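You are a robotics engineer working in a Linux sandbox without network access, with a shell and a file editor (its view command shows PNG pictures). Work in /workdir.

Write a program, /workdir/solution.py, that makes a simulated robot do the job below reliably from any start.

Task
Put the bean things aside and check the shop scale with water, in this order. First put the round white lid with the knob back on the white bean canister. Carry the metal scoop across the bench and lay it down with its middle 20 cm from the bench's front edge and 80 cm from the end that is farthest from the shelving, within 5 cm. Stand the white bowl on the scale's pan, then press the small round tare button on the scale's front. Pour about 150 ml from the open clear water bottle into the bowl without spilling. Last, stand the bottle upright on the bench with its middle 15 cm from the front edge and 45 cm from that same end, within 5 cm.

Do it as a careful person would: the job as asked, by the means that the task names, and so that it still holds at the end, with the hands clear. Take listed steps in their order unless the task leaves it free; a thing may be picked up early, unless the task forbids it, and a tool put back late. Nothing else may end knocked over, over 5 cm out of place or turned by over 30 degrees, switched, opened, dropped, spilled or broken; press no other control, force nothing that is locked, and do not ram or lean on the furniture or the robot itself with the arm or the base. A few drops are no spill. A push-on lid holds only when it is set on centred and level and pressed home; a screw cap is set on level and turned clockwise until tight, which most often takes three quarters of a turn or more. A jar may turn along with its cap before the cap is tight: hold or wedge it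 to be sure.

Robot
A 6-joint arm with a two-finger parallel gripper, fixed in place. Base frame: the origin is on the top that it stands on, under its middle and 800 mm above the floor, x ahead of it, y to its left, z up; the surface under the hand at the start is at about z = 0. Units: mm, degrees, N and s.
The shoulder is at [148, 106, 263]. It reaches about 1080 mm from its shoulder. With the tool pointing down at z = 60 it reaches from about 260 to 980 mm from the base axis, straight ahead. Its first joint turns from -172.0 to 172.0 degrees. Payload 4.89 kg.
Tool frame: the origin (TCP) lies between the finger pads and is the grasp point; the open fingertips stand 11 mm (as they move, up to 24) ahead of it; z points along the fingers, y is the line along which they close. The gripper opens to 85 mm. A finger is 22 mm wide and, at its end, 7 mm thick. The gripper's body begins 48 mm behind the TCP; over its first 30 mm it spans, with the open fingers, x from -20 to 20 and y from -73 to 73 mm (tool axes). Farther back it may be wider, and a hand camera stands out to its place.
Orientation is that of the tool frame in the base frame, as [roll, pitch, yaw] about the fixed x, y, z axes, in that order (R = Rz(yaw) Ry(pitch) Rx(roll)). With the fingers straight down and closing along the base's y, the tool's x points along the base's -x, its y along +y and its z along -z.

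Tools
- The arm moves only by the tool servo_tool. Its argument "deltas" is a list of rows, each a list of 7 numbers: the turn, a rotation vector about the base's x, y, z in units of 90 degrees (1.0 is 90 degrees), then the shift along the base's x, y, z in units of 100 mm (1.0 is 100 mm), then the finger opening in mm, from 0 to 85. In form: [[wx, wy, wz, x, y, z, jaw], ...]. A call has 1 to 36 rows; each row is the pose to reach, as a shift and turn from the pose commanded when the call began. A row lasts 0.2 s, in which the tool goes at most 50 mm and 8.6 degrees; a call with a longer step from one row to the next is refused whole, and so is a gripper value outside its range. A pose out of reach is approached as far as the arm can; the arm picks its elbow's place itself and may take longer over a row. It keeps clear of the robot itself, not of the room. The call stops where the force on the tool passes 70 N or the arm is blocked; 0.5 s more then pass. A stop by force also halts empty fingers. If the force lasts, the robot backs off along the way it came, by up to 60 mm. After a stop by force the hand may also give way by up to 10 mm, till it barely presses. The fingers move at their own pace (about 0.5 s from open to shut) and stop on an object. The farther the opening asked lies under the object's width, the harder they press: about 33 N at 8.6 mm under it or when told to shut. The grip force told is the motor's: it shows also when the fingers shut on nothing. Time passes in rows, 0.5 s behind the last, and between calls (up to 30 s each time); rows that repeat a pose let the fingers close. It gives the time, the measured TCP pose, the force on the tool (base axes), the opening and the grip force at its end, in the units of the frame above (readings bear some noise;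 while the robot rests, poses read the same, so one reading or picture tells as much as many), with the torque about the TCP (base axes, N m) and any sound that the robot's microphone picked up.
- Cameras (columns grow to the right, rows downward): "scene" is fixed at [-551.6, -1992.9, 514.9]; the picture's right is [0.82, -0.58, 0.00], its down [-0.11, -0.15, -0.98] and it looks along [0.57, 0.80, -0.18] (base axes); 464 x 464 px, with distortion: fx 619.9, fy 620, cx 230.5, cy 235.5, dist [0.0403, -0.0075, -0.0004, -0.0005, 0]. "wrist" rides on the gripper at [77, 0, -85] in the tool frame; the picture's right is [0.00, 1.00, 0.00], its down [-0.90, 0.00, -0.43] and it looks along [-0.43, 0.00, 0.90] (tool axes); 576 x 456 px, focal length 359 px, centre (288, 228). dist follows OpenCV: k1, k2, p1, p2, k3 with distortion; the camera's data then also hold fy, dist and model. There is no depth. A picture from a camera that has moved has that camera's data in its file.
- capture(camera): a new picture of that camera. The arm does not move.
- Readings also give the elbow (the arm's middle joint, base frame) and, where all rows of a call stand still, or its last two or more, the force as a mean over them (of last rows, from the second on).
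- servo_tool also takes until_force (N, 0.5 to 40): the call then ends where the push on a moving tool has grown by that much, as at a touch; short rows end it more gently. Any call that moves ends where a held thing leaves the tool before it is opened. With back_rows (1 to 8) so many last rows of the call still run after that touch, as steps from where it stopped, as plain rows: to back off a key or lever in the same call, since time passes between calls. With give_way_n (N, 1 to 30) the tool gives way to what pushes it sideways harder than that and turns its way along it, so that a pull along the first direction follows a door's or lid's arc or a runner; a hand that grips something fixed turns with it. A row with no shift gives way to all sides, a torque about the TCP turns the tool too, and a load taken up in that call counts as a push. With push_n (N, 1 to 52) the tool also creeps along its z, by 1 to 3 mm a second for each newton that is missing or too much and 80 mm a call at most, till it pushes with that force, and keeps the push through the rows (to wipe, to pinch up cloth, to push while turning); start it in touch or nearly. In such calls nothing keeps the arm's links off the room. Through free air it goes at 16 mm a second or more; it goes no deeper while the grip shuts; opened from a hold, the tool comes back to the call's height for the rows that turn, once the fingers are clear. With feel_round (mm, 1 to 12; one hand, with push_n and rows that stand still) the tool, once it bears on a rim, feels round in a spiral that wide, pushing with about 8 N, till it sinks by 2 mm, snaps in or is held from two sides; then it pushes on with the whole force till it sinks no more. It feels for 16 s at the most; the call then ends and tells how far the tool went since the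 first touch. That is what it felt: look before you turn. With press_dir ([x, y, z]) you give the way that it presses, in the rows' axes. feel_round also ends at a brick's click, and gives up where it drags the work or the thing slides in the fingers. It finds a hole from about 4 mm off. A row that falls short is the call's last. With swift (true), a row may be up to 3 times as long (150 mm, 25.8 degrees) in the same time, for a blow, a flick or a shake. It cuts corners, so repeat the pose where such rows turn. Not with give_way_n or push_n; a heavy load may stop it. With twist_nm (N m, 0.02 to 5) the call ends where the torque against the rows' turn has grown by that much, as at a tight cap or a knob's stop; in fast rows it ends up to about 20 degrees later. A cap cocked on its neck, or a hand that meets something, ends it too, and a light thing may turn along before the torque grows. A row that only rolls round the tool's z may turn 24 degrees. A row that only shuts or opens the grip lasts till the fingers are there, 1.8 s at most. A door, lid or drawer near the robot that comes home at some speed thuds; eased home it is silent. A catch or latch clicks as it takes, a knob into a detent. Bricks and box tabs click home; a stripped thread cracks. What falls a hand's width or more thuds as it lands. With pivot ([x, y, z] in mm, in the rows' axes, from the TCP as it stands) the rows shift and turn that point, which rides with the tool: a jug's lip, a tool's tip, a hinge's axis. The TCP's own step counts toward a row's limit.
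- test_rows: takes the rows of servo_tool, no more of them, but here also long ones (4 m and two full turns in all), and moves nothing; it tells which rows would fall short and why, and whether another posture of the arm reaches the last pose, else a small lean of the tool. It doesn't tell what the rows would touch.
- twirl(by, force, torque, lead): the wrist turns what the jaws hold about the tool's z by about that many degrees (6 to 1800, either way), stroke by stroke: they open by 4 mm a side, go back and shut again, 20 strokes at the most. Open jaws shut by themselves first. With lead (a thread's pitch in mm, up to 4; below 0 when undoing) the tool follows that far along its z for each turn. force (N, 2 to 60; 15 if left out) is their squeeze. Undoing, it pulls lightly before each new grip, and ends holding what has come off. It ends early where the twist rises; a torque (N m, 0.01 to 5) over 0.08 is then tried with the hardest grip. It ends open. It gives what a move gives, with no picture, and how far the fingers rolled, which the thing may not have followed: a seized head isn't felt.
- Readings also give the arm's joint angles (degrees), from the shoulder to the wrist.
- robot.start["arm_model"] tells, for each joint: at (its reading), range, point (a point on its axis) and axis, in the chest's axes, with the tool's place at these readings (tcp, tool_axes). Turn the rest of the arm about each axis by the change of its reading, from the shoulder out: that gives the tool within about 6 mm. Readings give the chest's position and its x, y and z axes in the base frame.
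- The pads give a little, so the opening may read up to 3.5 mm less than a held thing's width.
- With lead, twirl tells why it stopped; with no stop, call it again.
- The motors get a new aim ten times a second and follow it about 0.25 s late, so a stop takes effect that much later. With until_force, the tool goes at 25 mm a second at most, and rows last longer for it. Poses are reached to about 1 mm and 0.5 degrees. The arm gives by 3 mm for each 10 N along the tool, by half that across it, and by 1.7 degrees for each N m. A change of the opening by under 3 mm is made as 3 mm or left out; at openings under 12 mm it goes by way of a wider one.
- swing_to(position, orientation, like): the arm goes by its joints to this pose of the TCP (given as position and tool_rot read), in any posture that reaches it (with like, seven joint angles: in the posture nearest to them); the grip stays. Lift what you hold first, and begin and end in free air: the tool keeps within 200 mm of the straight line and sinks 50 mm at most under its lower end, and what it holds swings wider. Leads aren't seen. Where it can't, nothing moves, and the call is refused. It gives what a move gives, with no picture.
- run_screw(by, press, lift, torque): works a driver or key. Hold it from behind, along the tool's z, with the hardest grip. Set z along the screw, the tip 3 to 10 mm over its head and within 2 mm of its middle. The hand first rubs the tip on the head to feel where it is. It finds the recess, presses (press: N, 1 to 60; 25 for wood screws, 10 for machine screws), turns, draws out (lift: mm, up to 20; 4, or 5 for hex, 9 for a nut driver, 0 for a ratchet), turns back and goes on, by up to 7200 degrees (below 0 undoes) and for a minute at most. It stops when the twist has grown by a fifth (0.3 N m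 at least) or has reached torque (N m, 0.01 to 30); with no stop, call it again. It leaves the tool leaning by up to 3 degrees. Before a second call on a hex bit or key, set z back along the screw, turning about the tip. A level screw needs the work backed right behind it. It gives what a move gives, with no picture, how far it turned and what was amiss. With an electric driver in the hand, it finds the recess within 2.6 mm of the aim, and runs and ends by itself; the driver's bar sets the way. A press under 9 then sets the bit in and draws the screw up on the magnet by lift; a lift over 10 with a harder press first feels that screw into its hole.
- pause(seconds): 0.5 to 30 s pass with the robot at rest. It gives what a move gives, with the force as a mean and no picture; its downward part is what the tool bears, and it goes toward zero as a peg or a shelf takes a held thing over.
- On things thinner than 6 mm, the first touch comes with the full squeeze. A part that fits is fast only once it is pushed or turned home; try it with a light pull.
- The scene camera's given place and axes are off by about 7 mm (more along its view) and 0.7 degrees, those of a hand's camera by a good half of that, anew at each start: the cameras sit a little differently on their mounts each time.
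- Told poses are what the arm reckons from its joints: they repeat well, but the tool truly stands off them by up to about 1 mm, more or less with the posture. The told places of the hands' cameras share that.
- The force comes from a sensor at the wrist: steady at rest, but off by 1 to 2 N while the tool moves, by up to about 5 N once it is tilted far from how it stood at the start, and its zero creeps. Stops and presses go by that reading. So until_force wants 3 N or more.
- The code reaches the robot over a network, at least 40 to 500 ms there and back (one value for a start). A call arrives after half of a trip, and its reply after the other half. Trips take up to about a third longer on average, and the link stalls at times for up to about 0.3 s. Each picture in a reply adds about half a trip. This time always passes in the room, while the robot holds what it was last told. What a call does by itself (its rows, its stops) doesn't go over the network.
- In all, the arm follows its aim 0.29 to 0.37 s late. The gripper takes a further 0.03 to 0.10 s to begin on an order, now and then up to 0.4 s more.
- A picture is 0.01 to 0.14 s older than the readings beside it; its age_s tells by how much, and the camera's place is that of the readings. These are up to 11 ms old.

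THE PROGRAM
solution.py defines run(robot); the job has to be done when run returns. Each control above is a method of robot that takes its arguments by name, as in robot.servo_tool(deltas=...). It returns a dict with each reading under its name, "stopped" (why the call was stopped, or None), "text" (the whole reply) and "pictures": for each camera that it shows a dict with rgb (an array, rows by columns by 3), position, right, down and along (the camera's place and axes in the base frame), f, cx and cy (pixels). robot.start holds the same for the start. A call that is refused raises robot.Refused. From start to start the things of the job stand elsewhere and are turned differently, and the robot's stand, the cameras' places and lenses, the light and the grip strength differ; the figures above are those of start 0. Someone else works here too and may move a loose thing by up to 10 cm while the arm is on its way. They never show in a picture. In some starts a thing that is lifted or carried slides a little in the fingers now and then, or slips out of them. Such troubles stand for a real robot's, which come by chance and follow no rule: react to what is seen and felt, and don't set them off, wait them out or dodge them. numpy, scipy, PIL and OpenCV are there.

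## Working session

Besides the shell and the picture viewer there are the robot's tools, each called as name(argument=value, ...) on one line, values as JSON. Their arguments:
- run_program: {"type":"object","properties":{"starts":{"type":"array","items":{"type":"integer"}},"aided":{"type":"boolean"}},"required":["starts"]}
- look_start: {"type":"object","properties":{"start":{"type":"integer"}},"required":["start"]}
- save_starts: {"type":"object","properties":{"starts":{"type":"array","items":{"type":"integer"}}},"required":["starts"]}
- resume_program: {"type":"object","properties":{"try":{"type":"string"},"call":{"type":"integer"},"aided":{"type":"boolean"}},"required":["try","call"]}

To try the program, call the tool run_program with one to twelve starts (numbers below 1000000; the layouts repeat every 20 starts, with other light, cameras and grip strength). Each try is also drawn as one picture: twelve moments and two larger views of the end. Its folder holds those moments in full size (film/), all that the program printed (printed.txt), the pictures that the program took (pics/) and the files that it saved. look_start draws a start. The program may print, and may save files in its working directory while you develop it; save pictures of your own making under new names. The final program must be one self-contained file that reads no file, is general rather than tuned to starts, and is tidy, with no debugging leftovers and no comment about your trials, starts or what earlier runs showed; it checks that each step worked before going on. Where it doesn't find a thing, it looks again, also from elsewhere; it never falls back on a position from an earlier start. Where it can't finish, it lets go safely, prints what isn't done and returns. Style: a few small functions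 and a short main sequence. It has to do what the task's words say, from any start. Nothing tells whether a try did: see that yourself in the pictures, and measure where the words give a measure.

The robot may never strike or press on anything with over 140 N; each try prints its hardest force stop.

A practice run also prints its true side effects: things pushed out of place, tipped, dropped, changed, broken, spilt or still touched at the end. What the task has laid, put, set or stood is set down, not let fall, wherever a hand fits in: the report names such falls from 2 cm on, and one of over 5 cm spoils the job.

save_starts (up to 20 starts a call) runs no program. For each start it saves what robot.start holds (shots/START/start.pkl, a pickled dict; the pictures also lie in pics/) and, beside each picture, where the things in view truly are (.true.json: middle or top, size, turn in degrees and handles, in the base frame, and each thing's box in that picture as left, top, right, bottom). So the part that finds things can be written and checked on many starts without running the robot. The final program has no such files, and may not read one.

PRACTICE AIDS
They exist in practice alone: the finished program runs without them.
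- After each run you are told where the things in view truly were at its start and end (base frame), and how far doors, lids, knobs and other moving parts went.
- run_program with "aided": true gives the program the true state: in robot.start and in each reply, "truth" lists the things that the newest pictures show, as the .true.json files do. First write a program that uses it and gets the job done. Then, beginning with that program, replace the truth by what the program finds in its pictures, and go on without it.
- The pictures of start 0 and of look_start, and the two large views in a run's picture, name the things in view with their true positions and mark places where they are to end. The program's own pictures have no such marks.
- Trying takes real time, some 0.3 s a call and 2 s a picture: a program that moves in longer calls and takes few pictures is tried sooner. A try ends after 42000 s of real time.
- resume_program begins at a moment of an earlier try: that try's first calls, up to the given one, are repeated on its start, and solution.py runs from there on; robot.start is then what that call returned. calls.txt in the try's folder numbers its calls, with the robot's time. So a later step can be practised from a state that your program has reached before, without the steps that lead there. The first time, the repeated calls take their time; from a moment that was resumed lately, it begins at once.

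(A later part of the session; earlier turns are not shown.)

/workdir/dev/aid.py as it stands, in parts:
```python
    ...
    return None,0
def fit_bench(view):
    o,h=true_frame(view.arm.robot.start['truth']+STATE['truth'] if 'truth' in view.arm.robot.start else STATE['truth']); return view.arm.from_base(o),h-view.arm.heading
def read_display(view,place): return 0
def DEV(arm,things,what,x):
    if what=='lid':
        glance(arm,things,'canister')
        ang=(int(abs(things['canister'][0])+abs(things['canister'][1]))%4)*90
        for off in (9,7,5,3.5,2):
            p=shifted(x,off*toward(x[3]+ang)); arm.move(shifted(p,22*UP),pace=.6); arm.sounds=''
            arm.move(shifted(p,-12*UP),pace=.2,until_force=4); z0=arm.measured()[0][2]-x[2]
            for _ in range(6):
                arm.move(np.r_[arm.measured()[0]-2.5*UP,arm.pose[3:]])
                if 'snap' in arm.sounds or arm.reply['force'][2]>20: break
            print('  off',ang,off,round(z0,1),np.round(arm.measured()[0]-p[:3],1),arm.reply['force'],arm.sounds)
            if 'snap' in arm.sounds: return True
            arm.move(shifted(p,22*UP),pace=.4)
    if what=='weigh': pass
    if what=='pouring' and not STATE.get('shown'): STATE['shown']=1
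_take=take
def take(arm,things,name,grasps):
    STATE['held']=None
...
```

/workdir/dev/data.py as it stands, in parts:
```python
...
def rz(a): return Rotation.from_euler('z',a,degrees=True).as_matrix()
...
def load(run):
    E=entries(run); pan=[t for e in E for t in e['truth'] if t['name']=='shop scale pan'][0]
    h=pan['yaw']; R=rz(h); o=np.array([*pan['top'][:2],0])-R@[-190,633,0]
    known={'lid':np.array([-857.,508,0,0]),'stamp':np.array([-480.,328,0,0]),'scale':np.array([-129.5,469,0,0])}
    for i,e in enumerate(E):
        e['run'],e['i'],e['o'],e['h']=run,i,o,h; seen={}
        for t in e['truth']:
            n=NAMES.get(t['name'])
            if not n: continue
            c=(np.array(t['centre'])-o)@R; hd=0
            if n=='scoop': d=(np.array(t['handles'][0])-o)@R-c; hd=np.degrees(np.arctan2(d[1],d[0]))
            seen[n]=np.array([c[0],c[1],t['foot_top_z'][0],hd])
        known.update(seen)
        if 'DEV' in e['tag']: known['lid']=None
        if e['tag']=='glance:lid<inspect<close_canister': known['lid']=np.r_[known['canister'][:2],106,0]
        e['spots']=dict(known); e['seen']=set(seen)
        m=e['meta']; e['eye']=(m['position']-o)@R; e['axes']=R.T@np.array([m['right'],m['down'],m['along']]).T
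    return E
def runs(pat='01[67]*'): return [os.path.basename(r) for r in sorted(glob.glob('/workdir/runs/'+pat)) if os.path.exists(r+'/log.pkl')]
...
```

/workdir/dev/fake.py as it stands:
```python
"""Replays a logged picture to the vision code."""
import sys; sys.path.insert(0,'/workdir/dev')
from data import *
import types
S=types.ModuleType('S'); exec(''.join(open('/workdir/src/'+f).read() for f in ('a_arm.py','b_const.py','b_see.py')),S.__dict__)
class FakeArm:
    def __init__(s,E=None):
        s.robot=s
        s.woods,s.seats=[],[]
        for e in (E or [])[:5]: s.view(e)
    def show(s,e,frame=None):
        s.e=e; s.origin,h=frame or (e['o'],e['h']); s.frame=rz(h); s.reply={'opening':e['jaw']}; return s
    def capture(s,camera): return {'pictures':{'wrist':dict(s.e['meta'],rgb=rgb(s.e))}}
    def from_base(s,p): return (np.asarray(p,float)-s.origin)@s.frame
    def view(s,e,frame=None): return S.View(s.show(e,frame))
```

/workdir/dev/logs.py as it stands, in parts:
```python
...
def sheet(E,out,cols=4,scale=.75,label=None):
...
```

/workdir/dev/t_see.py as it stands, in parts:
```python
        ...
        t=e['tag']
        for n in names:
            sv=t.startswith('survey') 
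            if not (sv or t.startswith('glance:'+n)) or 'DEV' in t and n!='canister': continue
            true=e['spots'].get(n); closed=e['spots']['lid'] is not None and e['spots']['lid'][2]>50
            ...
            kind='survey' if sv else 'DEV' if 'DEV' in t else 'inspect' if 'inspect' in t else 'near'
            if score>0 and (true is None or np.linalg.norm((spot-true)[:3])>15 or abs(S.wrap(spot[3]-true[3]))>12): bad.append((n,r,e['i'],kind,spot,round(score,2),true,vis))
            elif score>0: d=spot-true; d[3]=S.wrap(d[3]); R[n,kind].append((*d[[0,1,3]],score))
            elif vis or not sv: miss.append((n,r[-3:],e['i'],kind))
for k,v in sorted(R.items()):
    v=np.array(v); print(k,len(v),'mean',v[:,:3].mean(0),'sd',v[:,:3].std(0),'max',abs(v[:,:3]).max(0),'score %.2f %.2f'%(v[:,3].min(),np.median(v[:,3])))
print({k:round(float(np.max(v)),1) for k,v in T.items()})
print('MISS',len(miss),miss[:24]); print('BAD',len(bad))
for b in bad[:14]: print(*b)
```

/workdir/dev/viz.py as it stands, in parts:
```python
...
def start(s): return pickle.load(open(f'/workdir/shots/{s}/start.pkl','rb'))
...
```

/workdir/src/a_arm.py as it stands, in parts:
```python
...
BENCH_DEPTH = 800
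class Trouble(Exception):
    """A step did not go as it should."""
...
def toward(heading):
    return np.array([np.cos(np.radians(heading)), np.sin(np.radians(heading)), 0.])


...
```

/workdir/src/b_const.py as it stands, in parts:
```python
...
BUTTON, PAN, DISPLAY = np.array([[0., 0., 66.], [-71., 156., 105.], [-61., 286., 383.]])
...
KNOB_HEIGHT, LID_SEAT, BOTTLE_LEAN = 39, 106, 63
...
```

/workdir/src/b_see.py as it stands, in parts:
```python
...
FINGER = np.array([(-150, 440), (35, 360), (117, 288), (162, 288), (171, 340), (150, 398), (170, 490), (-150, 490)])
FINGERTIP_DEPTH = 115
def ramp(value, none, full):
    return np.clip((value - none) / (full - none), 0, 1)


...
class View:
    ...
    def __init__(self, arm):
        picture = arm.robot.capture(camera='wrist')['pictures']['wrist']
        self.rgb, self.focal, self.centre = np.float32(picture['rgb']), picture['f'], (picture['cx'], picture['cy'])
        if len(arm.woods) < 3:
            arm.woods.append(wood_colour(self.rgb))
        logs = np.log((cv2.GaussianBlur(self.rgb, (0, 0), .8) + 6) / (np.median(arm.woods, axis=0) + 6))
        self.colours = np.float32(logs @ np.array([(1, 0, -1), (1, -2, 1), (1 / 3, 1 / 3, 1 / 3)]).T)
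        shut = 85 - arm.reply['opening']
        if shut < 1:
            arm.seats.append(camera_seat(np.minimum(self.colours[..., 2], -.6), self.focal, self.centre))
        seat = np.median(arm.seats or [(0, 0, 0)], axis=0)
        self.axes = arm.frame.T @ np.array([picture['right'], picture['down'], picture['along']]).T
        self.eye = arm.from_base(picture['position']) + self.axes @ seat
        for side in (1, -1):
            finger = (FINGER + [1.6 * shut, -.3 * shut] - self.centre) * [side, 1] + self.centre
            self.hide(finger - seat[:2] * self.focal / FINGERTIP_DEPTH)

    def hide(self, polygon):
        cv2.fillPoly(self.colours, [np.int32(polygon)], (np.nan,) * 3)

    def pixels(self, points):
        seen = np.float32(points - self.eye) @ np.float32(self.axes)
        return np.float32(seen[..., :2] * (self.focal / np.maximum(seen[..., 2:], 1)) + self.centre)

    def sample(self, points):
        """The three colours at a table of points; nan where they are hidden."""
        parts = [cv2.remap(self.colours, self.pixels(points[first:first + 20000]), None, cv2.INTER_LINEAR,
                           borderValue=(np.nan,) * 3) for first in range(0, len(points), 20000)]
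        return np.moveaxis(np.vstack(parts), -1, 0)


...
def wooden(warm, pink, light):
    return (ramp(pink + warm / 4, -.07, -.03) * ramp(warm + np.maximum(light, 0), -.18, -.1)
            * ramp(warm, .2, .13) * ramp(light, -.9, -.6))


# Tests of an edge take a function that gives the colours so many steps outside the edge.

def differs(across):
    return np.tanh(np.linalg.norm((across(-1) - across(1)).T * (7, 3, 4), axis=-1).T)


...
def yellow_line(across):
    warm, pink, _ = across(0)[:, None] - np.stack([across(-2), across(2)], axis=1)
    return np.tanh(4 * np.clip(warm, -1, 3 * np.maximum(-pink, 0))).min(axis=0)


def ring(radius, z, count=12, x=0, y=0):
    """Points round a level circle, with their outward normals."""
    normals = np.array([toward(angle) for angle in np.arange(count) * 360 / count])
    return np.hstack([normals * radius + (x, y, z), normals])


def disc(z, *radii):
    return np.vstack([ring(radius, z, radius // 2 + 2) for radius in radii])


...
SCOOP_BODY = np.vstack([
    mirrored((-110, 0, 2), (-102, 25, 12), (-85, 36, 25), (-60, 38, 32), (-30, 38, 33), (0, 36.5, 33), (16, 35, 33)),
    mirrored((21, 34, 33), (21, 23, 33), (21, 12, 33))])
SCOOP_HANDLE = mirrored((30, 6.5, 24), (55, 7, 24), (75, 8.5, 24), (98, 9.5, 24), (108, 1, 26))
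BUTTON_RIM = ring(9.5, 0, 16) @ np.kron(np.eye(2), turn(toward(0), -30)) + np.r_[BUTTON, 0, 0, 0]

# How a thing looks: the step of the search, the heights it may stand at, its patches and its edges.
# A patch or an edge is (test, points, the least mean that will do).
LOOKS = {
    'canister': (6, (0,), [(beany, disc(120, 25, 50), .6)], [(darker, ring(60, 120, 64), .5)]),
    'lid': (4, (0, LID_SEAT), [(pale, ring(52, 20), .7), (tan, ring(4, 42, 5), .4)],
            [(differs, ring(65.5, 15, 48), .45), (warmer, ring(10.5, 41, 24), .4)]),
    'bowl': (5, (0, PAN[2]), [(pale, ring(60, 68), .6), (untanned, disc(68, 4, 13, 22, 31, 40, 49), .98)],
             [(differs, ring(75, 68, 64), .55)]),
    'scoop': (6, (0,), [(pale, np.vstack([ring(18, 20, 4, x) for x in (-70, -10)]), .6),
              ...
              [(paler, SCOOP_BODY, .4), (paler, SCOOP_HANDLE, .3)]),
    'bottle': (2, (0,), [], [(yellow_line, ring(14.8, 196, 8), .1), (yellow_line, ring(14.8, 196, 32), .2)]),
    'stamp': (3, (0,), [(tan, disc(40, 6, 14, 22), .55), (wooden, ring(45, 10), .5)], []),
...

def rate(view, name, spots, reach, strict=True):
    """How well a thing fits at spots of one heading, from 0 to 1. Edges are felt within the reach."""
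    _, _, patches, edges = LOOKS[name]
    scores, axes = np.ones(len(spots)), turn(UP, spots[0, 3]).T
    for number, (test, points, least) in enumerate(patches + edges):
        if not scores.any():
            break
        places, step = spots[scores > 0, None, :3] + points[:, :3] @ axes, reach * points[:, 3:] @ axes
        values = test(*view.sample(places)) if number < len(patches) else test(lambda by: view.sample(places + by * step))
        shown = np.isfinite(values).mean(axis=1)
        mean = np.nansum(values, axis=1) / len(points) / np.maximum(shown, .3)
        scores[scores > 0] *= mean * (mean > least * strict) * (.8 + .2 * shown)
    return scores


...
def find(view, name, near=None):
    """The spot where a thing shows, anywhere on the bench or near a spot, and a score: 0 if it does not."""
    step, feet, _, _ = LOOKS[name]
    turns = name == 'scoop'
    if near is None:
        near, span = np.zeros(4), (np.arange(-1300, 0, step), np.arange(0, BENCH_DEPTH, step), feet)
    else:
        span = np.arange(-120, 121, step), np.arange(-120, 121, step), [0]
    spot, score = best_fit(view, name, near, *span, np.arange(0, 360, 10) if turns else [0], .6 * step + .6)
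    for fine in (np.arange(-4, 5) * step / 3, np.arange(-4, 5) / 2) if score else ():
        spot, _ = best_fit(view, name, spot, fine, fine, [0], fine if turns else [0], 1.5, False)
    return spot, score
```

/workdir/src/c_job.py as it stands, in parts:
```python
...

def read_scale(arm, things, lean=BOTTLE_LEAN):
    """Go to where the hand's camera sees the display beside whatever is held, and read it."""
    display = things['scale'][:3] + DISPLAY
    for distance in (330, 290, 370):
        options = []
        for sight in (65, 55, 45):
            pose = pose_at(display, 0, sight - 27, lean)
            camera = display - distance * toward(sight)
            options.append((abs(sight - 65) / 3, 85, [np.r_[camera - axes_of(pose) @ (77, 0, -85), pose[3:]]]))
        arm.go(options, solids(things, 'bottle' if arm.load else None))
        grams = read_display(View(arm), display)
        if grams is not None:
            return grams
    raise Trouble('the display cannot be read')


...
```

```bash
cd /workdir && python3 - <<'E'
s=open('src/b_see.py').read()
s=s.replace('''def differs(across):
    return np.tanh(np.linalg.norm((across(-1) - across(1)).T * (7, 3, 4), axis=-1).T)
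''','''def whiter(across):
    warm, _, light = across(-1) - across(1)
    return np.tanh(4 * np.maximum(light, 0) - 7 * warm + 1.5 * np.minimum(light, 0) * (warm > -.05))
''').replace("(differs,","(whiter,")
s=s.replace("ring(65.5, 15, 48), .45)","ring(65.5, 15, 48), .35)").replace("ring(75, 68, 64), .55)","ring(75, 68, 64), .45)")
open('src/b_see.py','w').write(s)
s=open('dev/t_see.py').read()
s=s.replace("            kind=","            fine=S.rate(v,n,spot[None],1.5,False)[0]\n            kind=")
s=s.replace("bad.append((n,r,e['i'],kind,spot,round(score,2),true,vis))","bad.append((n,round(score,2),round(fine,2),r[-3:],e['i'],kind,spot,true,vis))")
s=s.replace("(*d[[0,1,3]],score)","(*d[[0,1,3]],score,fine)").replace("'score %.2f %.2f'%(v[:,3].min(),np.median(v[:,3]))","'score %.2f %.2f %.2f fine %.2f %.2f %.2f'%(*np.percentile(v[:,3],[0,10,50]),*np.percentile(v[:,4],[0,10,50]))")
s=s.replace("for b in bad[:14]: print(*b)","""for n in names:
    B=[b for b in bad if b[0]==n]
    for b in sorted(B,key=lambda b:-b[1])[:2]+sorted(B,key=lambda b:-b[2])[:1]+[b for b in B if b[-1]][:4]: print(len(B),*b)""")
open('dev/t_see.py','w').write(s)
E
python3 dev/t_see.py canister,lid,bowl,stamp,scale & python3 dev/t_see.py bottle,scoop > /tmp/o2; wait; cat /tmp/o2
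```

```text
('bowl', 'inspect') 33 mean [-0.1 -0.7  0. ] sd [1.  1.1 0. ] max [2.8 2.3 0. ] score 0.75 0.77 0.90 fine 0.94 0.95 0.97
('bowl', 'near') 13 mean [-0.1 -0.6  0. ] sd [1.  1.3 0. ] max [2.  2.8 0. ] score 0.87 0.89 0.92 fine 0.89 0.90 0.94
('bowl', 'survey') 65 mean [-0.2 -1.8  0. ] sd [2.5 2.1 0. ] max [7.2 6.8 0. ] score 0.77 0.81 0.97 fine 0.72 0.77 0.94
('canister', 'DEV') 10 mean [-1.8 -0.8  0. ] sd [1.3 1.5 0. ] max [3.7 3.6 0. ] score 0.47 0.47 0.68 fine 0.46 0.52 0.62
('canister', 'inspect') 9 mean [-0.1 -0.4  0. ] sd [1.1 1.1 0. ] max [2.3 1.6 0. ] score 0.95 0.95 0.97 fine 0.91 0.93 0.96
('canister', 'survey') 11 mean [-0.2 -1.4  0. ] sd [1.6 2.4 0. ] max [2.6 6.6 0. ] score 0.52 0.85 0.97 fine 0.41 0.86 0.96
('lid', 'inspect') 18 mean [-0.4 -0.1  0. ] sd [1.3 1.2 0. ] max [2.8 2.4 0. ] score 0.90 0.93 0.99 fine 0.92 0.93 0.98
('lid', 'near') 9 mean [-0.5 -0.2  0. ] sd [0.8 0.6 0. ] max [1.5 1.1 0. ] score 0.90 0.90 0.97 fine 0.93 0.93 0.98
('lid', 'survey') 48 mean [-0.5 -0.8  0. ] sd [2.1 1.7 0. ] max [5.2 4.5 0. ] score 0.65 0.78 0.92 fine 0.54 0.68 0.83
('scale', 'inspect') 22 mean [-1.8  0.2  0. ] sd [1.4 1.2 0. ] max [3.7 2.4 0. ] score 0.73 0.77 0.83 fine 0.79 0.79 0.87
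('scale', 'near') 8 mean [-1.3 -1.9  0. ] sd [0.9 1.2 0. ] max [2.7 3.1 0. ] score 0.30 0.34 0.55 fine 0.53 0.53 0.59
('scale', 'survey') 41 mean [-1.6 -0.9  0. ] sd [3.2 1.6 0. ] max [5.5 4.  0. ] score 0.37 0.46 0.50 fine 0.42 0.42 0.48
('stamp', 'survey') 88 mean [-0.6 -1.7  0. ] sd [6.6 2.3 0. ] max [12.5  7.   0. ] score 0.72 0.73 0.78 fine 0.73 0.75 0.79
{'canister': 0.1, 'lid': 0.2, 'bowl': 0.2, 'stamp': 0.3, 'scale': 0.1}
MISS 2 [('canister', '101', 8, 'DEV'), ('canister', '201', 8, 'DEV')]
BAD 49
22 bowl 0.58 0.46 108 35 survey [-150.   681.7    0.     0. ] [-202.  626.  105.    0.] False
22 bowl 0.58 0.54 110 27 survey [-154.3  683.8    0.     0. ] [-202.   625.2  105.     0. ] False
22 bowl 0.58 0.54 110 27 survey [-154.3  683.8    0.     0. ] [-202.   625.2  105.     0. ] False
27 scale 0.64 0.55 214 16 survey [-218.5  486.5    0.     0. ] [-129.5  469.     0.     0. ] True
27 scale 0.63 0.56 214 11 survey [-225.5  482.5    0.     0. ] [-129.5  469.     0.     0. ] True
27 scale 0.63 0.56 214 11 survey [-225.5  482.5    0.     0. ] [-129.5  469.     0.     0. ] True
27 scale 0.2 0.16 201 23 near [-96.2 560.9   0.    0. ] [-129.5  469.     0.     0. ] True
27 scale 0.63 0.56 214 11 survey [-225.5  482.5    0.     0. ] [-129.5  469.     0.     0. ] True
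27 scale 0.64 0.55 214 16 survey [-218.5  486.5    0.     0. ] [-129.5  469.     0.     0. ] True
27 scale 0.63 0.54 214 26 survey [-220.5  483.     0.     0. ] [-129.5  469.     0.     0. ] True
('bottle', 'inspect') 19 mean [ 0.  -0.5  0. ] sd [0.9 0.9 0. ] max [2.  1.8 0. ] score 0.20 0.25 0.33 fine 0.22 0.28 0.34
('bottle', 'near') 11 mean [-0.1 -0.6  0. ] sd [5.2 6.  0. ] max [10.  10.9  0. ] score 0.03 0.10 0.15 fine 0.03 0.11 0.16
('bottle', 'survey') 73 mean [ 0.3 -1.1  0. ] sd [2.2 1.7 0. ] max [7.3 4.3 0. ] score 0.07 0.12 0.26 fine 0.06 0.11 0.28
('scoop', 'inspect') 20 mean [ 0.9 -0.1 -1.5] sd [1.9 1.6 1.2] max [4.8 2.6 4.5] score 0.44 0.56 0.73 fine 0.33 0.35 0.46
('scoop', 'near') 11 mean [ 0.8 -0.  -1.3] sd [1.4 1.5 0.6] max [4.3 2.6 2.5] score 0.50 0.50 0.64 fine 0.32 0.39 0.47
('scoop', 'survey') 54 mean [-0.1 -0.6 -1. ] sd [2.3 2.2 1.4] max [6.  5.  3.1] score 0.30 0.35 0.43 fine 0.19 0.20 0.26
{'bottle': 0.8, 'scoop': 0.8}
MISS 0 []
BAD 32
32 scoop 0.22 0.09 203 16 survey [-310.   443.5    0.   268. ] [-803.   197.     0.   -24.2] False
32 scoop 0.22 0.1 203 21 survey [-310.   443.5    0.   267.5] [-803.   197.     0.   -24.2] False
32 scoop 0.19 0.13 201 3 survey [-809.  495.    0.  322.] [-194.9  128.8    0.    16.5] False
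```

```bash
cd /workdir && python3 - <<'E'
import sys; sys.path.insert(0,'dev')
from fake import *
np.set_printoptions(precision=1,suppress=True,linewidth=200)
V=[];T=[]
for r in runs():
    E=load(r); a=FakeArm(E)
    e=[e for e in E if e['tag'].startswith('glance:bottle<take')][0]; V.append((a.view(e),e))
    if r[-3:] in('214','201'):
        for e in (E[16],[e for e in E if e['tag'].startswith('glance:scale<tare')][0]):
            v=a.view(e); P=np.stack(np.broadcast_arrays(np.arange(-400,20,1.)[None],np.arange(700,380,-1.)[:,None],66),-1)
            im=cv2.remap(v.rgb,v.pixels(P),None,cv2.INTER_LINEAR); T.append(np.uint8(np.clip(im*1.5,0,255)))
for z in (192,194,196,198,200):
  for rad in (14.8,):
    S.LOOKS['bottle']=(2,(0,),[],[(S.yellow_line,S.ring(rad,z,8),.1),(S.yellow_line,S.ring(rad,z,32),.15)]); o=[]
    for v,e in V:
        sp,sc=S.find(v,'bottle',e['spots']['bottle']); d=(sp-e['spots']['bottle'])[:3]@rz(e['pose'][3]); o.append((d[0],d[1],sc*10))
    o=np.array(o); print(z,rad,o.mean(0),o.std(0),o[:,2].min().round(1))
sheet(T,'/tmp/a.png',4,.85)
E
```

```text
192 14.8 [16.2 -0.3  1.2] [3.4 1.2 0.7] 0.3
194 14.8 [11.7 -0.2  1.4] [2.9 1.3 0.7] 0.2
196 14.8 [ 7.4 -0.4  1.3] [2.7 1.1 0.7] 0.2
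198 14.8 [ 3.  -0.3  1.4] [2.2 0.8 0.7] 0.3
200 14.8 [-1.3 -0.2  1.4] [2.  0.5 0.7] 0.3
```

View /tmp/a.png

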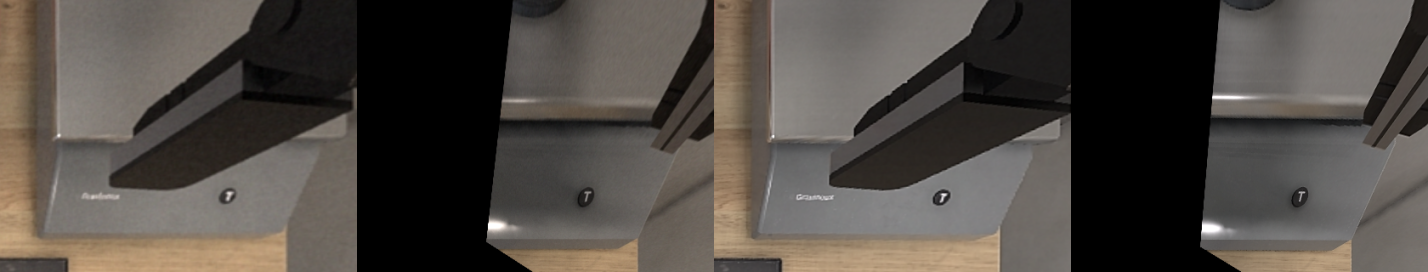

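```bash
cd /workdir && python3 - <<'E'
s=open('src/b_see.py').read()
s=s.replace("""            finger = (FINGER + [1.6 * shut, -.3 * shut] - self.centre) * [side, 1] + self.centre
            self.hide(finger - seat[:2] * self.focal / FINGERTIP_DEPTH)""","""            finger = (FINGER + [1.6 * shut, -.3 * shut] - self.centre) * [side, 1] * FINGERTIP_DEPTH
            self.hide((finger - seat[:2] * self.focal) / (FINGERTIP_DEPTH - seat[2]) + self.centre)""")
s=s.replace("across(-2), across(2)","across(-3.5), across(3.5)").replace("14.8, 196","14.8, 199.5")
a=s.index("# How a thing looks"); b=s.index("def rate")
s=s[:a]+'''# How a thing looks: the step of the search, the heights it may stand at, the least score that counts,
# its patches and its edges. A patch or an edge is (test, points, the least mean that will do).
LOOKS = {
    'canister': (6, (0,), .3, [(beany, disc(120, 25, 50), .5)], [(darker, ring(60, 120, 64), .5)]),
    'lid': (4, (0, LID_SEAT), .4, [(pale, ring(52, 20), .7), (tan, ring(4, 42, 5), .4)],
            [(whiter, ring(65.5, 15, 48), .35), (warmer, ring(10.5, 41, 24), .4)]),
    'bowl': (5, (0, PAN[2]), .63, [(pale, ring(60, 68), .6), (untanned, disc(68, 4, 13, 22, 31, 40, 49), .98)],
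             [(whiter, ring(75, 68, 64), .45)]),
    'scoop': (6, (0,), .25, [(pale, np.vstack([ring(18, 20, 4, x) for x in (-70, -10)]), .6),
                             (pale, np.vstack([ring(0, 24, 1, x) for x in (45, 60, 75, 90)]), .4)],
              [(paler, SCOOP_BODY, .4), (paler, SCOOP_HANDLE, .3)]),
    'bottle': (2, (0,), .01, [], [(yellow_line, ring(14.8, 199.5, count), .1) for count in (8, 32)]),
    'stamp': (3, (0,), .4, [(tan, disc(40, 6, 14, 22), .55), (wooden, ring(45, 10), .4)], []),
    'scale': (3, (0,), .1, [(pale, ring(18, 66, 6), .7), (wooden, ring(20, 0, 6, -20, -85), .5)],
              [(darker, BUTTON_RIM[half], .25) for half in (slice(8), slice(8, 16))]),
}


'''+s[b:]
s=s.replace("    _, _, patches, edges = LOOKS[name]","    *_, patches, edges = LOOKS[name]").replace("step, feet, _, _ = LOOKS[name]","step, feet, least, _, _ = LOOKS[name]")
s=s.replace("""    for fine in (np.arange(-4, 5) * step / 3, np.arange(-4, 5) / 2) if score else ():""","""    if score < least:
        return None, 0
    for fine in (np.arange(-4, 5) * step / 3, np.arange(-4, 5) / 2):""")
s+='''

def fit_bench(view):
    """The front corner at the far end and the heading of the bench, from where its wood shows."""
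    span = np.arange(-900, 900, 6)
    points = np.stack(np.meshgrid(span + view.eye[0], span + view.eye[1], [0]), axis=-1)[:, :, 0]
    votes = wooden(*view.sample(points)) - .4
    points, votes = points[np.isfinite(votes)], votes[np.isfinite(votes)]
    levels, depth = np.arange(-2000, 2001, 2), BENCH_DEPTH // 2

    def strip(heading):
        total = np.cumsum(np.histogram(points @ toward(heading + 90), levels, weights=votes)[0])
        within = total[depth:] - total[:-depth]
        return within.max(), heading, levels[1 + within.argmax()]
    _, rough, _ = max(map(strip, np.arange(-80, 81, 2)))
    _, heading, front = max(map(strip, rough + np.arange(-2, 2.1, .2)))
    near_front = abs(points @ toward(heading + 90) - front - 180) < 160
    total = np.cumsum(np.histogram(points[near_front] @ toward(heading), levels, weights=votes[near_front])[0])
    return levels[1 + total.argmax()] * toward(heading) + front * toward(heading + 90), heading
'''
open('src/b_see.py','w').write(s)
s=open('dev/t_see.py').read()
s=s.replace("fine=S.rate(v,n,spot[None],1.5,False)[0]","fine=S.rate(v,n,spot[None],1.5,False)[0] if score else 0").replace("and n!='canister': continue","and n!='canister' or t.startswith('glance:scale<tare'): continue")
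open('dev/t_see.py','w').write(s)
E
cat > dev/t_bench.py <<'E'
import sys,time; sys.path.insert(0,'/workdir/dev')
from fake import *
np.set_printoptions(precision=1,suppress=True,linewidth=200)
for r in runs(sys.argv[1]):
    E=load(r); a=FakeArm(); out=[]
    for i in (0,1):
        e=E[i]; fr=(np.zeros(3),0) if i==0 else (e['o'],e['h']); o,h=S.fit_bench(a.view(e,fr)); o=fr[0]+rz(fr[1])@o; h+=fr[1]
        far=o+rz(h)@[-800,200,0]; out+=[((o-e['o'])@rz(e['h']))[:2],round(h-e['h'],1),((far-e['o'])@rz(e['h']))[:2]-[-800,200]]
    print(r,*out)
E
(python3 dev/t_see.py bowl,scale; python3 dev/t_bench.py '01[567]*') > /tmp/o1 & python3 dev/t_see.py bottle > /tmp/o2; wait; cat /tmp/o1 /tmp/o2
```

```text
('bowl', 'inspect') 33 mean [-0.1 -0.7  0. ] sd [1.  1.1 0. ] max [2.8 2.3 0. ] score 0.75 0.76 0.90 fine 0.94 0.95 0.97
('bowl', 'near') 13 mean [-0.2 -0.6  0. ] sd [0.9 1.3 0. ] max [2.  2.8 0. ] score 0.87 0.89 0.92 fine 0.89 0.90 0.93
('bowl', 'survey') 65 mean [-0.  -1.7  0. ] sd [2.5 2.1 0. ] max [7.2 5.2 0. ] score 0.75 0.80 0.96 fine 0.68 0.76 0.93
('scale', 'inspect') 22 mean [-1.8  0.2  0. ] sd [1.4 1.2 0. ] max [3.7 2.4 0. ] score 0.53 0.59 0.69 fine 0.62 0.62 0.76
('scale', 'survey') 44 mean [-1.7 -1.   0. ] sd [3.1 1.7 0. ] max [6.  4.5 0. ] score 0.23 0.34 0.47 fine 0.27 0.32 0.43
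{'bowl': 0.2, 'scale': 0.1}
MISS 0 []
BAD 40
40 scale 0.36 0.23 202 15 survey [-544.5  530.     0.     0. ] [-129.5  469.     0.     0. ] False
40 scale 0.28 0.16 101 36 survey [-799.  192.    0.    0.] [-129.5  469.     0.     0. ] False
40 scale 0.36 0.23 202 15 survey [-544.5  530.     0.     0. ] [-129.5  469.     0.     0. ] False
015_start101 [-699. -153.] -26.6 [-524.8  184. ] [-500.     9.7] -0.2 [-499.3   12.5]
015_start108 [-0.5 -8.2] -0.4 [ 1.  -2.6] [-4.  0.] -0.0 [-4.  0.]
016_start101 [-515.1 -267.4] -35.6 [-249.2  160.9] [-752.5 -130.7] -56.2 [-231.3  445.4]
016_start108 [-31.2  -6. ] -0.2 [-30.5  -3.2] [-733.  -136.4] -56.4 [-209.1  440.6]
016_start110 [-402.8  -74.6] -8.2 [-366.1   37.5] [-736.4 -136.8] -56.2 [-215.2  439.3]
017_start201 [-624.2 -213.4] -37.0 [-342.8  227.8] [-726.7 -158.9] -44.4 [-358.3  343.7]
017_start202 [-128.7 -216.7] -16.0 [-42.6  -3.9] [-770.2 -139.9] -40.2 [-452.2  329.2]
017_start203 [-343.6 -345.9] -19.4 [-231.7  -91.5] [-736.9 -134.2] -56.4 [-213.   442.8]
017_start204 [-71.6   1.7] 0.4 [-72.9  -3.9] [-745.7 -135.3] -56.4 [-221.9  441.7]
017_start207 [-449.6 -187.3] -16.0 [-363.5   25.5] [-700.9 -185.2] -39.4 [-392.1  277.1]
017_start214 [-2.8  1.4] 0.2 [-3.5 -1.4] [-732.5 -124.5] -56.2 [-211.4  451.5]
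('bottle', 'inspect') 19 mean [-0.3 -0.3  0. ] sd [1.  0.9 0. ] max [2.6 1.8 0. ] score 0.33 0.34 0.41 fine 0.31 0.37 0.43
('bottle', 'near') 11 mean [0.7 0.3 0. ] sd [1.5 1.6 0. ] max [3.3 2.9 0. ] score 0.14 0.22 0.27 fine 0.08 0.23 0.32
('bottle', 'survey') 71 mean [-0.3 -0.1  0. ] sd [2.2 1.4 0. ] max [4.7 3.  0. ] score 0.14 0.25 0.43 fine 0.21 0.30 0.44
{'bottle': 0.7}
MISS 0 []
BAD 2
2 bottle 0.02 0.01 202 20 survey [-662.7  475.3    0.     0. ] [-573.3  119.6    0.     0. ] False
2 bottle 0.01 0.01 202 10 survey [-474.7  510.     0.     0. ] [-573.3  119.6    0.     0. ] False
2 bottle 0.01 0.01 202 10 survey [-474.7  510.     0.     0. ] [-573.3  119.6    0.     0. ] False
```

```bash
cd /workdir && python3 - <<'E'
s=open('src/b_see.py').read()
s=s.replace("'bottle': (2, (0,), .01,","'bottle': (2, (0,), .06,")
s=s.replace("""[(pale, ring(18, 66, 6), .7), (wooden, ring(20, 0, 6, -20, -85), .5)],""","""[(pale, ring(18, 66, 6), .7), (wooden, ring(20, 0, 6, -20, -85), .5),
                            (pale, np.vstack([ring(30, 60, 6, x, 10) for x in (-170, -110, -50, 30)]), .9)],""")
s=s.replace('''# Tests of an edge''','''def olive(warm, pink, light):
    return ramp(pink + warm / 4, -.05, -.08) * ramp(abs(warm), .25, .15) * ramp(light, -.1, -.25)


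# Tests of an edge''')
a=s.index("def fit_bench")
s=s[:a]+'''def fit_bench(view):
    """The bench's far front corner and its heading, from where its wood and the floor before it show."""
    span = np.arange(-900, 900, 6)
    points = np.stack(np.meshgrid(span + view.eye[0], span + view.eye[1], [0]), axis=-1)[:, :, 0]
    wood, floor = (np.nan_to_num(test(*view.sample(points))) for test in (wooden, olive))
    if min(wood.sum(), floor.sum()) < 300:
        raise Trouble('the front edge cannot be seen')

    def border(heading, votes):
        """The level along a heading that has the most votes behind it."""
        levels = np.arange(-2000, 2001, 2)
        total = np.cumsum(np.histogram(points @ toward(heading), levels, weights=votes)[0])
        return total.max(), heading, levels[1 + total.argmax()]
    _, rough, _ = max(border(heading, floor - wood) for heading in np.arange(0, 181, 2))
    _, across, front = max(border(heading, floor - wood) for heading in rough + np.arange(-2, 2.1, .2))
    bare = np.isfinite(view.sample(points)[0]) & (abs(points @ toward(across) - front - 180) < 160)
    _, along, end = border(across - 90, (wood - .4) * bare)
    return end * toward(along) + front * toward(across), along
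'''
open('src/b_see.py','w').write(s)
E
python3 dev/t_see.py scale > /tmp/o1 & python3 dev/t_bench.py '01[567]*' > /tmp/o2; wait; cat /tmp/o1 /tmp/o2
python3 - <<'E'
import sys; sys.path.insert(0,'/workdir/dev')
from fake import *
T=[]
for r in runs()[:9]:
    E=load(r); a=FakeArm(); v=a.view(E[0]); c=np.moveaxis(v.colours,-1,0); T.append(np.uint8(np.clip(v.rgb*.7+np.nan_to_num(np.dstack([S.wooden(*c)*90,c[0]*0,S.olive(*c)*120])),0,255)))
sheet(T,'/tmp/a.png',5,.45)
E
```

```text
('scale', 'inspect') 22 mean [-1.8  0.2  0. ] sd [1.4 1.2 0. ] max [3.7 2.4 0. ] score 0.49 0.56 0.65 fine 0.58 0.59 0.71
('scale', 'survey') 44 mean [-1.8 -1.   0. ] sd [3.1 1.6 0. ] max [6.  4.5 0. ] score 0.22 0.32 0.44 fine 0.25 0.31 0.40
{'scale': 0.1}
MISS 0 []
BAD 2
2 scale 0.11 0.07 203 3 survey [-379.   538.5    0.     0. ] [-129.5  469.     0.     0. ] False
2 scale 0.11 0.1 203 10 survey [-377.   533.5    0.     0. ] [-129.5  469.     0.     0. ] False
2 scale 0.11 0.1 203 10 survey [-377.   533.5    0.     0. ] [-129.5  469.     0.     0. ] FalseTraceback (most recent call last):
  File "/workdir/dev/t_bench.py", line 7, in <module>
    e=E[i]; fr=(np.zeros(3),0) if i==0 else (e['o'],e['h']); o,h=S.fit_bench(a.view(e,fr)); o=fr[0]+rz(fr[1])@o; h+=fr[1]
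                                                                 ~~~~~~~~~~~^^^^^^^^^^^^^^
  File "<string>", line 489, in fit_bench
S.Trouble: the front edge cannot be seen
```

View /tmp/a.png

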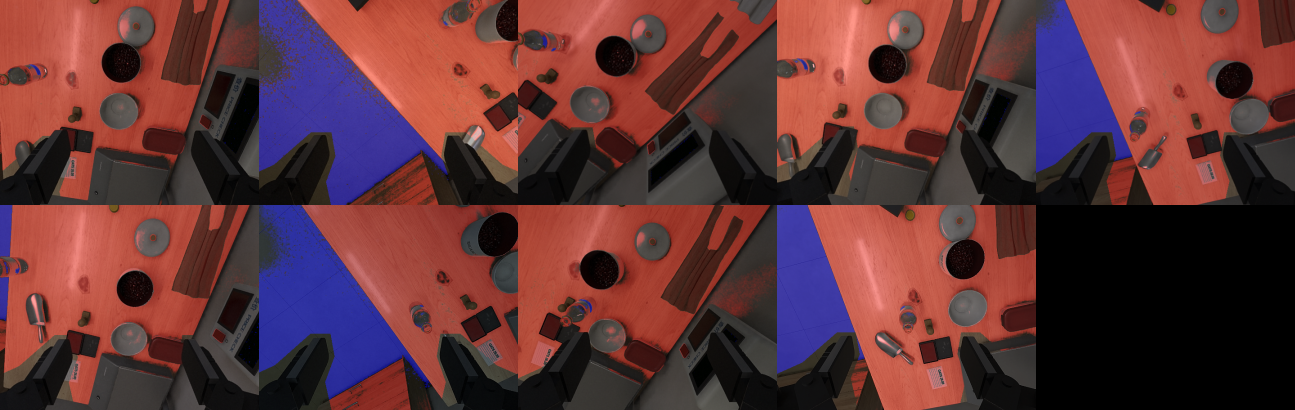

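View /tmp/a.png

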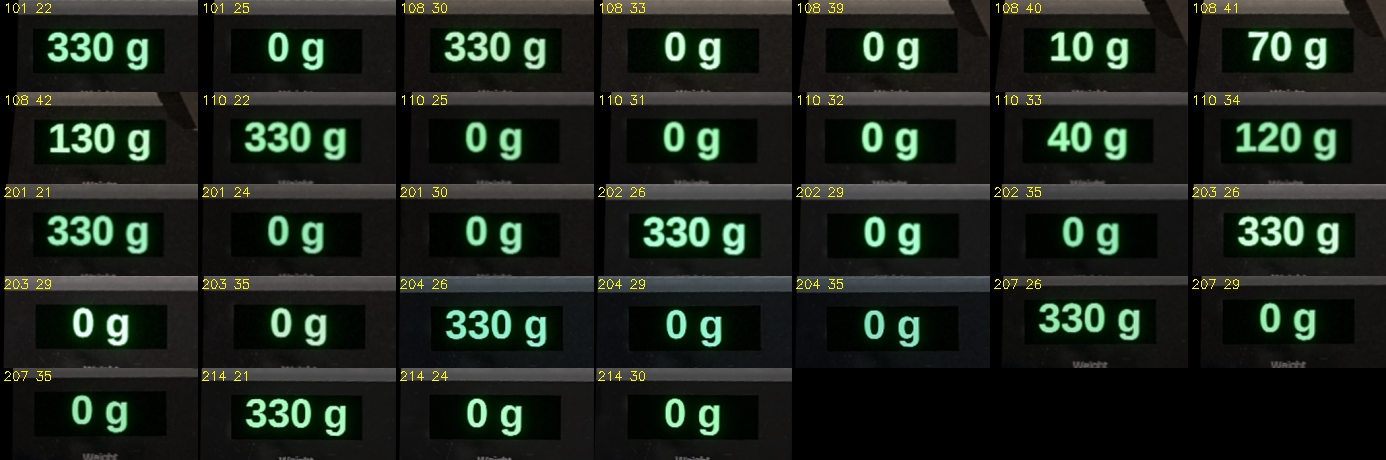

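```bash
cd /workdir && cat >> src/b_see.py <<'E'


def signs_shown(view, display):
    """The lit signs on the display from left to right, each as a coarse bitmap."""
    x, z = np.meshgrid(np.arange(-58, 58, .5), np.arange(24, -22, -.5))
    green = cv2.remap(view.rgb[..., 1], view.pixels(display + np.dstack([x, 0 * x, z])), None, cv2.INTER_LINEAR)
    _, _, boxes, _ = cv2.connectedComponentsWithStats(np.uint8(green > .62 * np.percentile(green, 99.5)))
    return [cv2.resize(green[top:top + height, left:left + width], (6, 8), interpolation=cv2.INTER_AREA).ravel()
            for left, top, width, height, area in sorted(boxes[1:].tolist()) if area > 60]


def read_display(view, display):
    """The grams that the scale shows, or None."""
    text = ''
    for bitmap in signs_shown(view, display):
        match, sign = max((np.corrcoef(bitmap, [int(level) for level in levels.replace(' ', '')])[0, 1], sign)
                          for sign, levels in GLYPHS.items())
        text += sign if match > .75 else '?'
    return int(text[:-1]) if text[:-1].isdigit() and text[-1] == 'g' else None
E
cat > dev/glyphs.py <<'E'
import sys,json; sys.path.insert(0,'/workdir/dev')
from fake import *
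import collections
LAB={('108',40):10,('108',41):70,('108',42):130,('110',33):40,('110',34):120}
G=collections.defaultdict(list); V=[]
for r in runs():
    E=load(r); a=FakeArm(E); first=True
    for e in E:
        if e['tag'].startswith('read_scale'):
            V.append((a.view(e),330 if first else LAB.get((r[-3:],e['i']),0))); first=False
m=json.load(open('/workdir/runs/011_start0/pics/150_wrist.json')); import viz
st=pickle.load(open('/workdir/shots/0/start.pkl','rb'))
tr=[t for f in glob.glob('/workdir/shots/0/pics/*.true.json') for t in (lambda j: j if isinstance(j,list) else j.get('things',j.get('truth')))(json.load(open(f)))]
pan=[t for t in tr if t['name']=='shop scale pan'][0]; h=pan['yaw']; o=np.array([*pan['top'][:2],0])-rz(h)@[-190,633,0]
meta={k:np.array(m[k]) for k in ('position','right','down','along')}; meta.update(f=358.6,cx=288.,cy=228.)
e=dict(meta=meta,png=cv2.imencode('.png',cv2.imread('/workdir/runs/011_start0/pics/150_wrist.png')[...,::-1])[1].tobytes(),o=o,h=h,jaw=56)
V.append((FakeArm().view(e),195))
D=np.array([-190,755,383.])
for v,g in V:
    B=S.signs_shown(v,D); t=f'{g}g'
    if len(B)!=len(t): print('count',g,len(B)); continue
    for b,c in zip(B,t): G[c].append((b-b.min())/(b.max()-b.min()))
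M={c:np.mean(b,0).reshape(8,6) for c,b in G.items()}
M['6']=M['9'][::-1,::-1]; M['8']=np.maximum(M['3'],M['3'][:,::-1])
S.GLYPHS={c:' '.join(''.join(str(int(round(x*9))) for x in row) for row in M[c]) for c in sorted(M)}
open('/tmp/glyphs.txt','w').write('GLYPHS = {\n'+''.join(f"    '{c}': '{g}',\n" for c,g in S.GLYPHS.items())+'}\n'); print(open('/tmp/glyphs.txt').read())
print([(g,S.read_display(v,D)) for v,g in V if g!=S.read_display(v,D)])
for c in G:
    sc=np.array([[np.corrcoef(b,M[k].ravel())[0,1] for k in sorted(M)] for b in G[c]]); i=sorted(M).index(c); print(c,len(sc),sc[:,i].min().round(2),np.delete(sc,i,1).max().round(2),end=' | ')
E
python3 dev/glyphs.py
```

```text
GLYPHS = {
    '0': '168860 595595 881187 870088 870088 881187 595595 068860',
    '1': '158810 789920 428920 018920 018920 018920 348943 899998',
    '2': '168862 696697 441287 001695 027961 278410 797555 788898',
    '3': '278872 795597 231297 016883 015795 330189 895598 278872',
    '4': '002882 016992 048792 286692 682693 998998 566795 001682',
    '5': '688884 795441 785520 799984 453497 441288 796795 268851',
    '6': '069982 595595 883330 998993 993397 880088 596596 178871',
    '7': '888887 555598 001693 004961 018821 049600 069300 078200',
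    '8': '278872 795597 792297 388883 597795 981189 895598 278872',
    '9': '178871 695695 880088 793399 399899 033388 595595 289960',
    'g': '278767 793398 870078 880078 795598 167578 473287 178872',
}

[]
3 19 0.98 0.74 | 0 32 0.97 0.74 | g 33 0.95 0.83 | 1 4 0.99 0.46 | 7 1 1.0 0.49 | 4 1 1.0 0.2 | 2 1 1.0 0.54 | 9 1 1.0 0.76 | 5 1 1.0 0.76 | 
```

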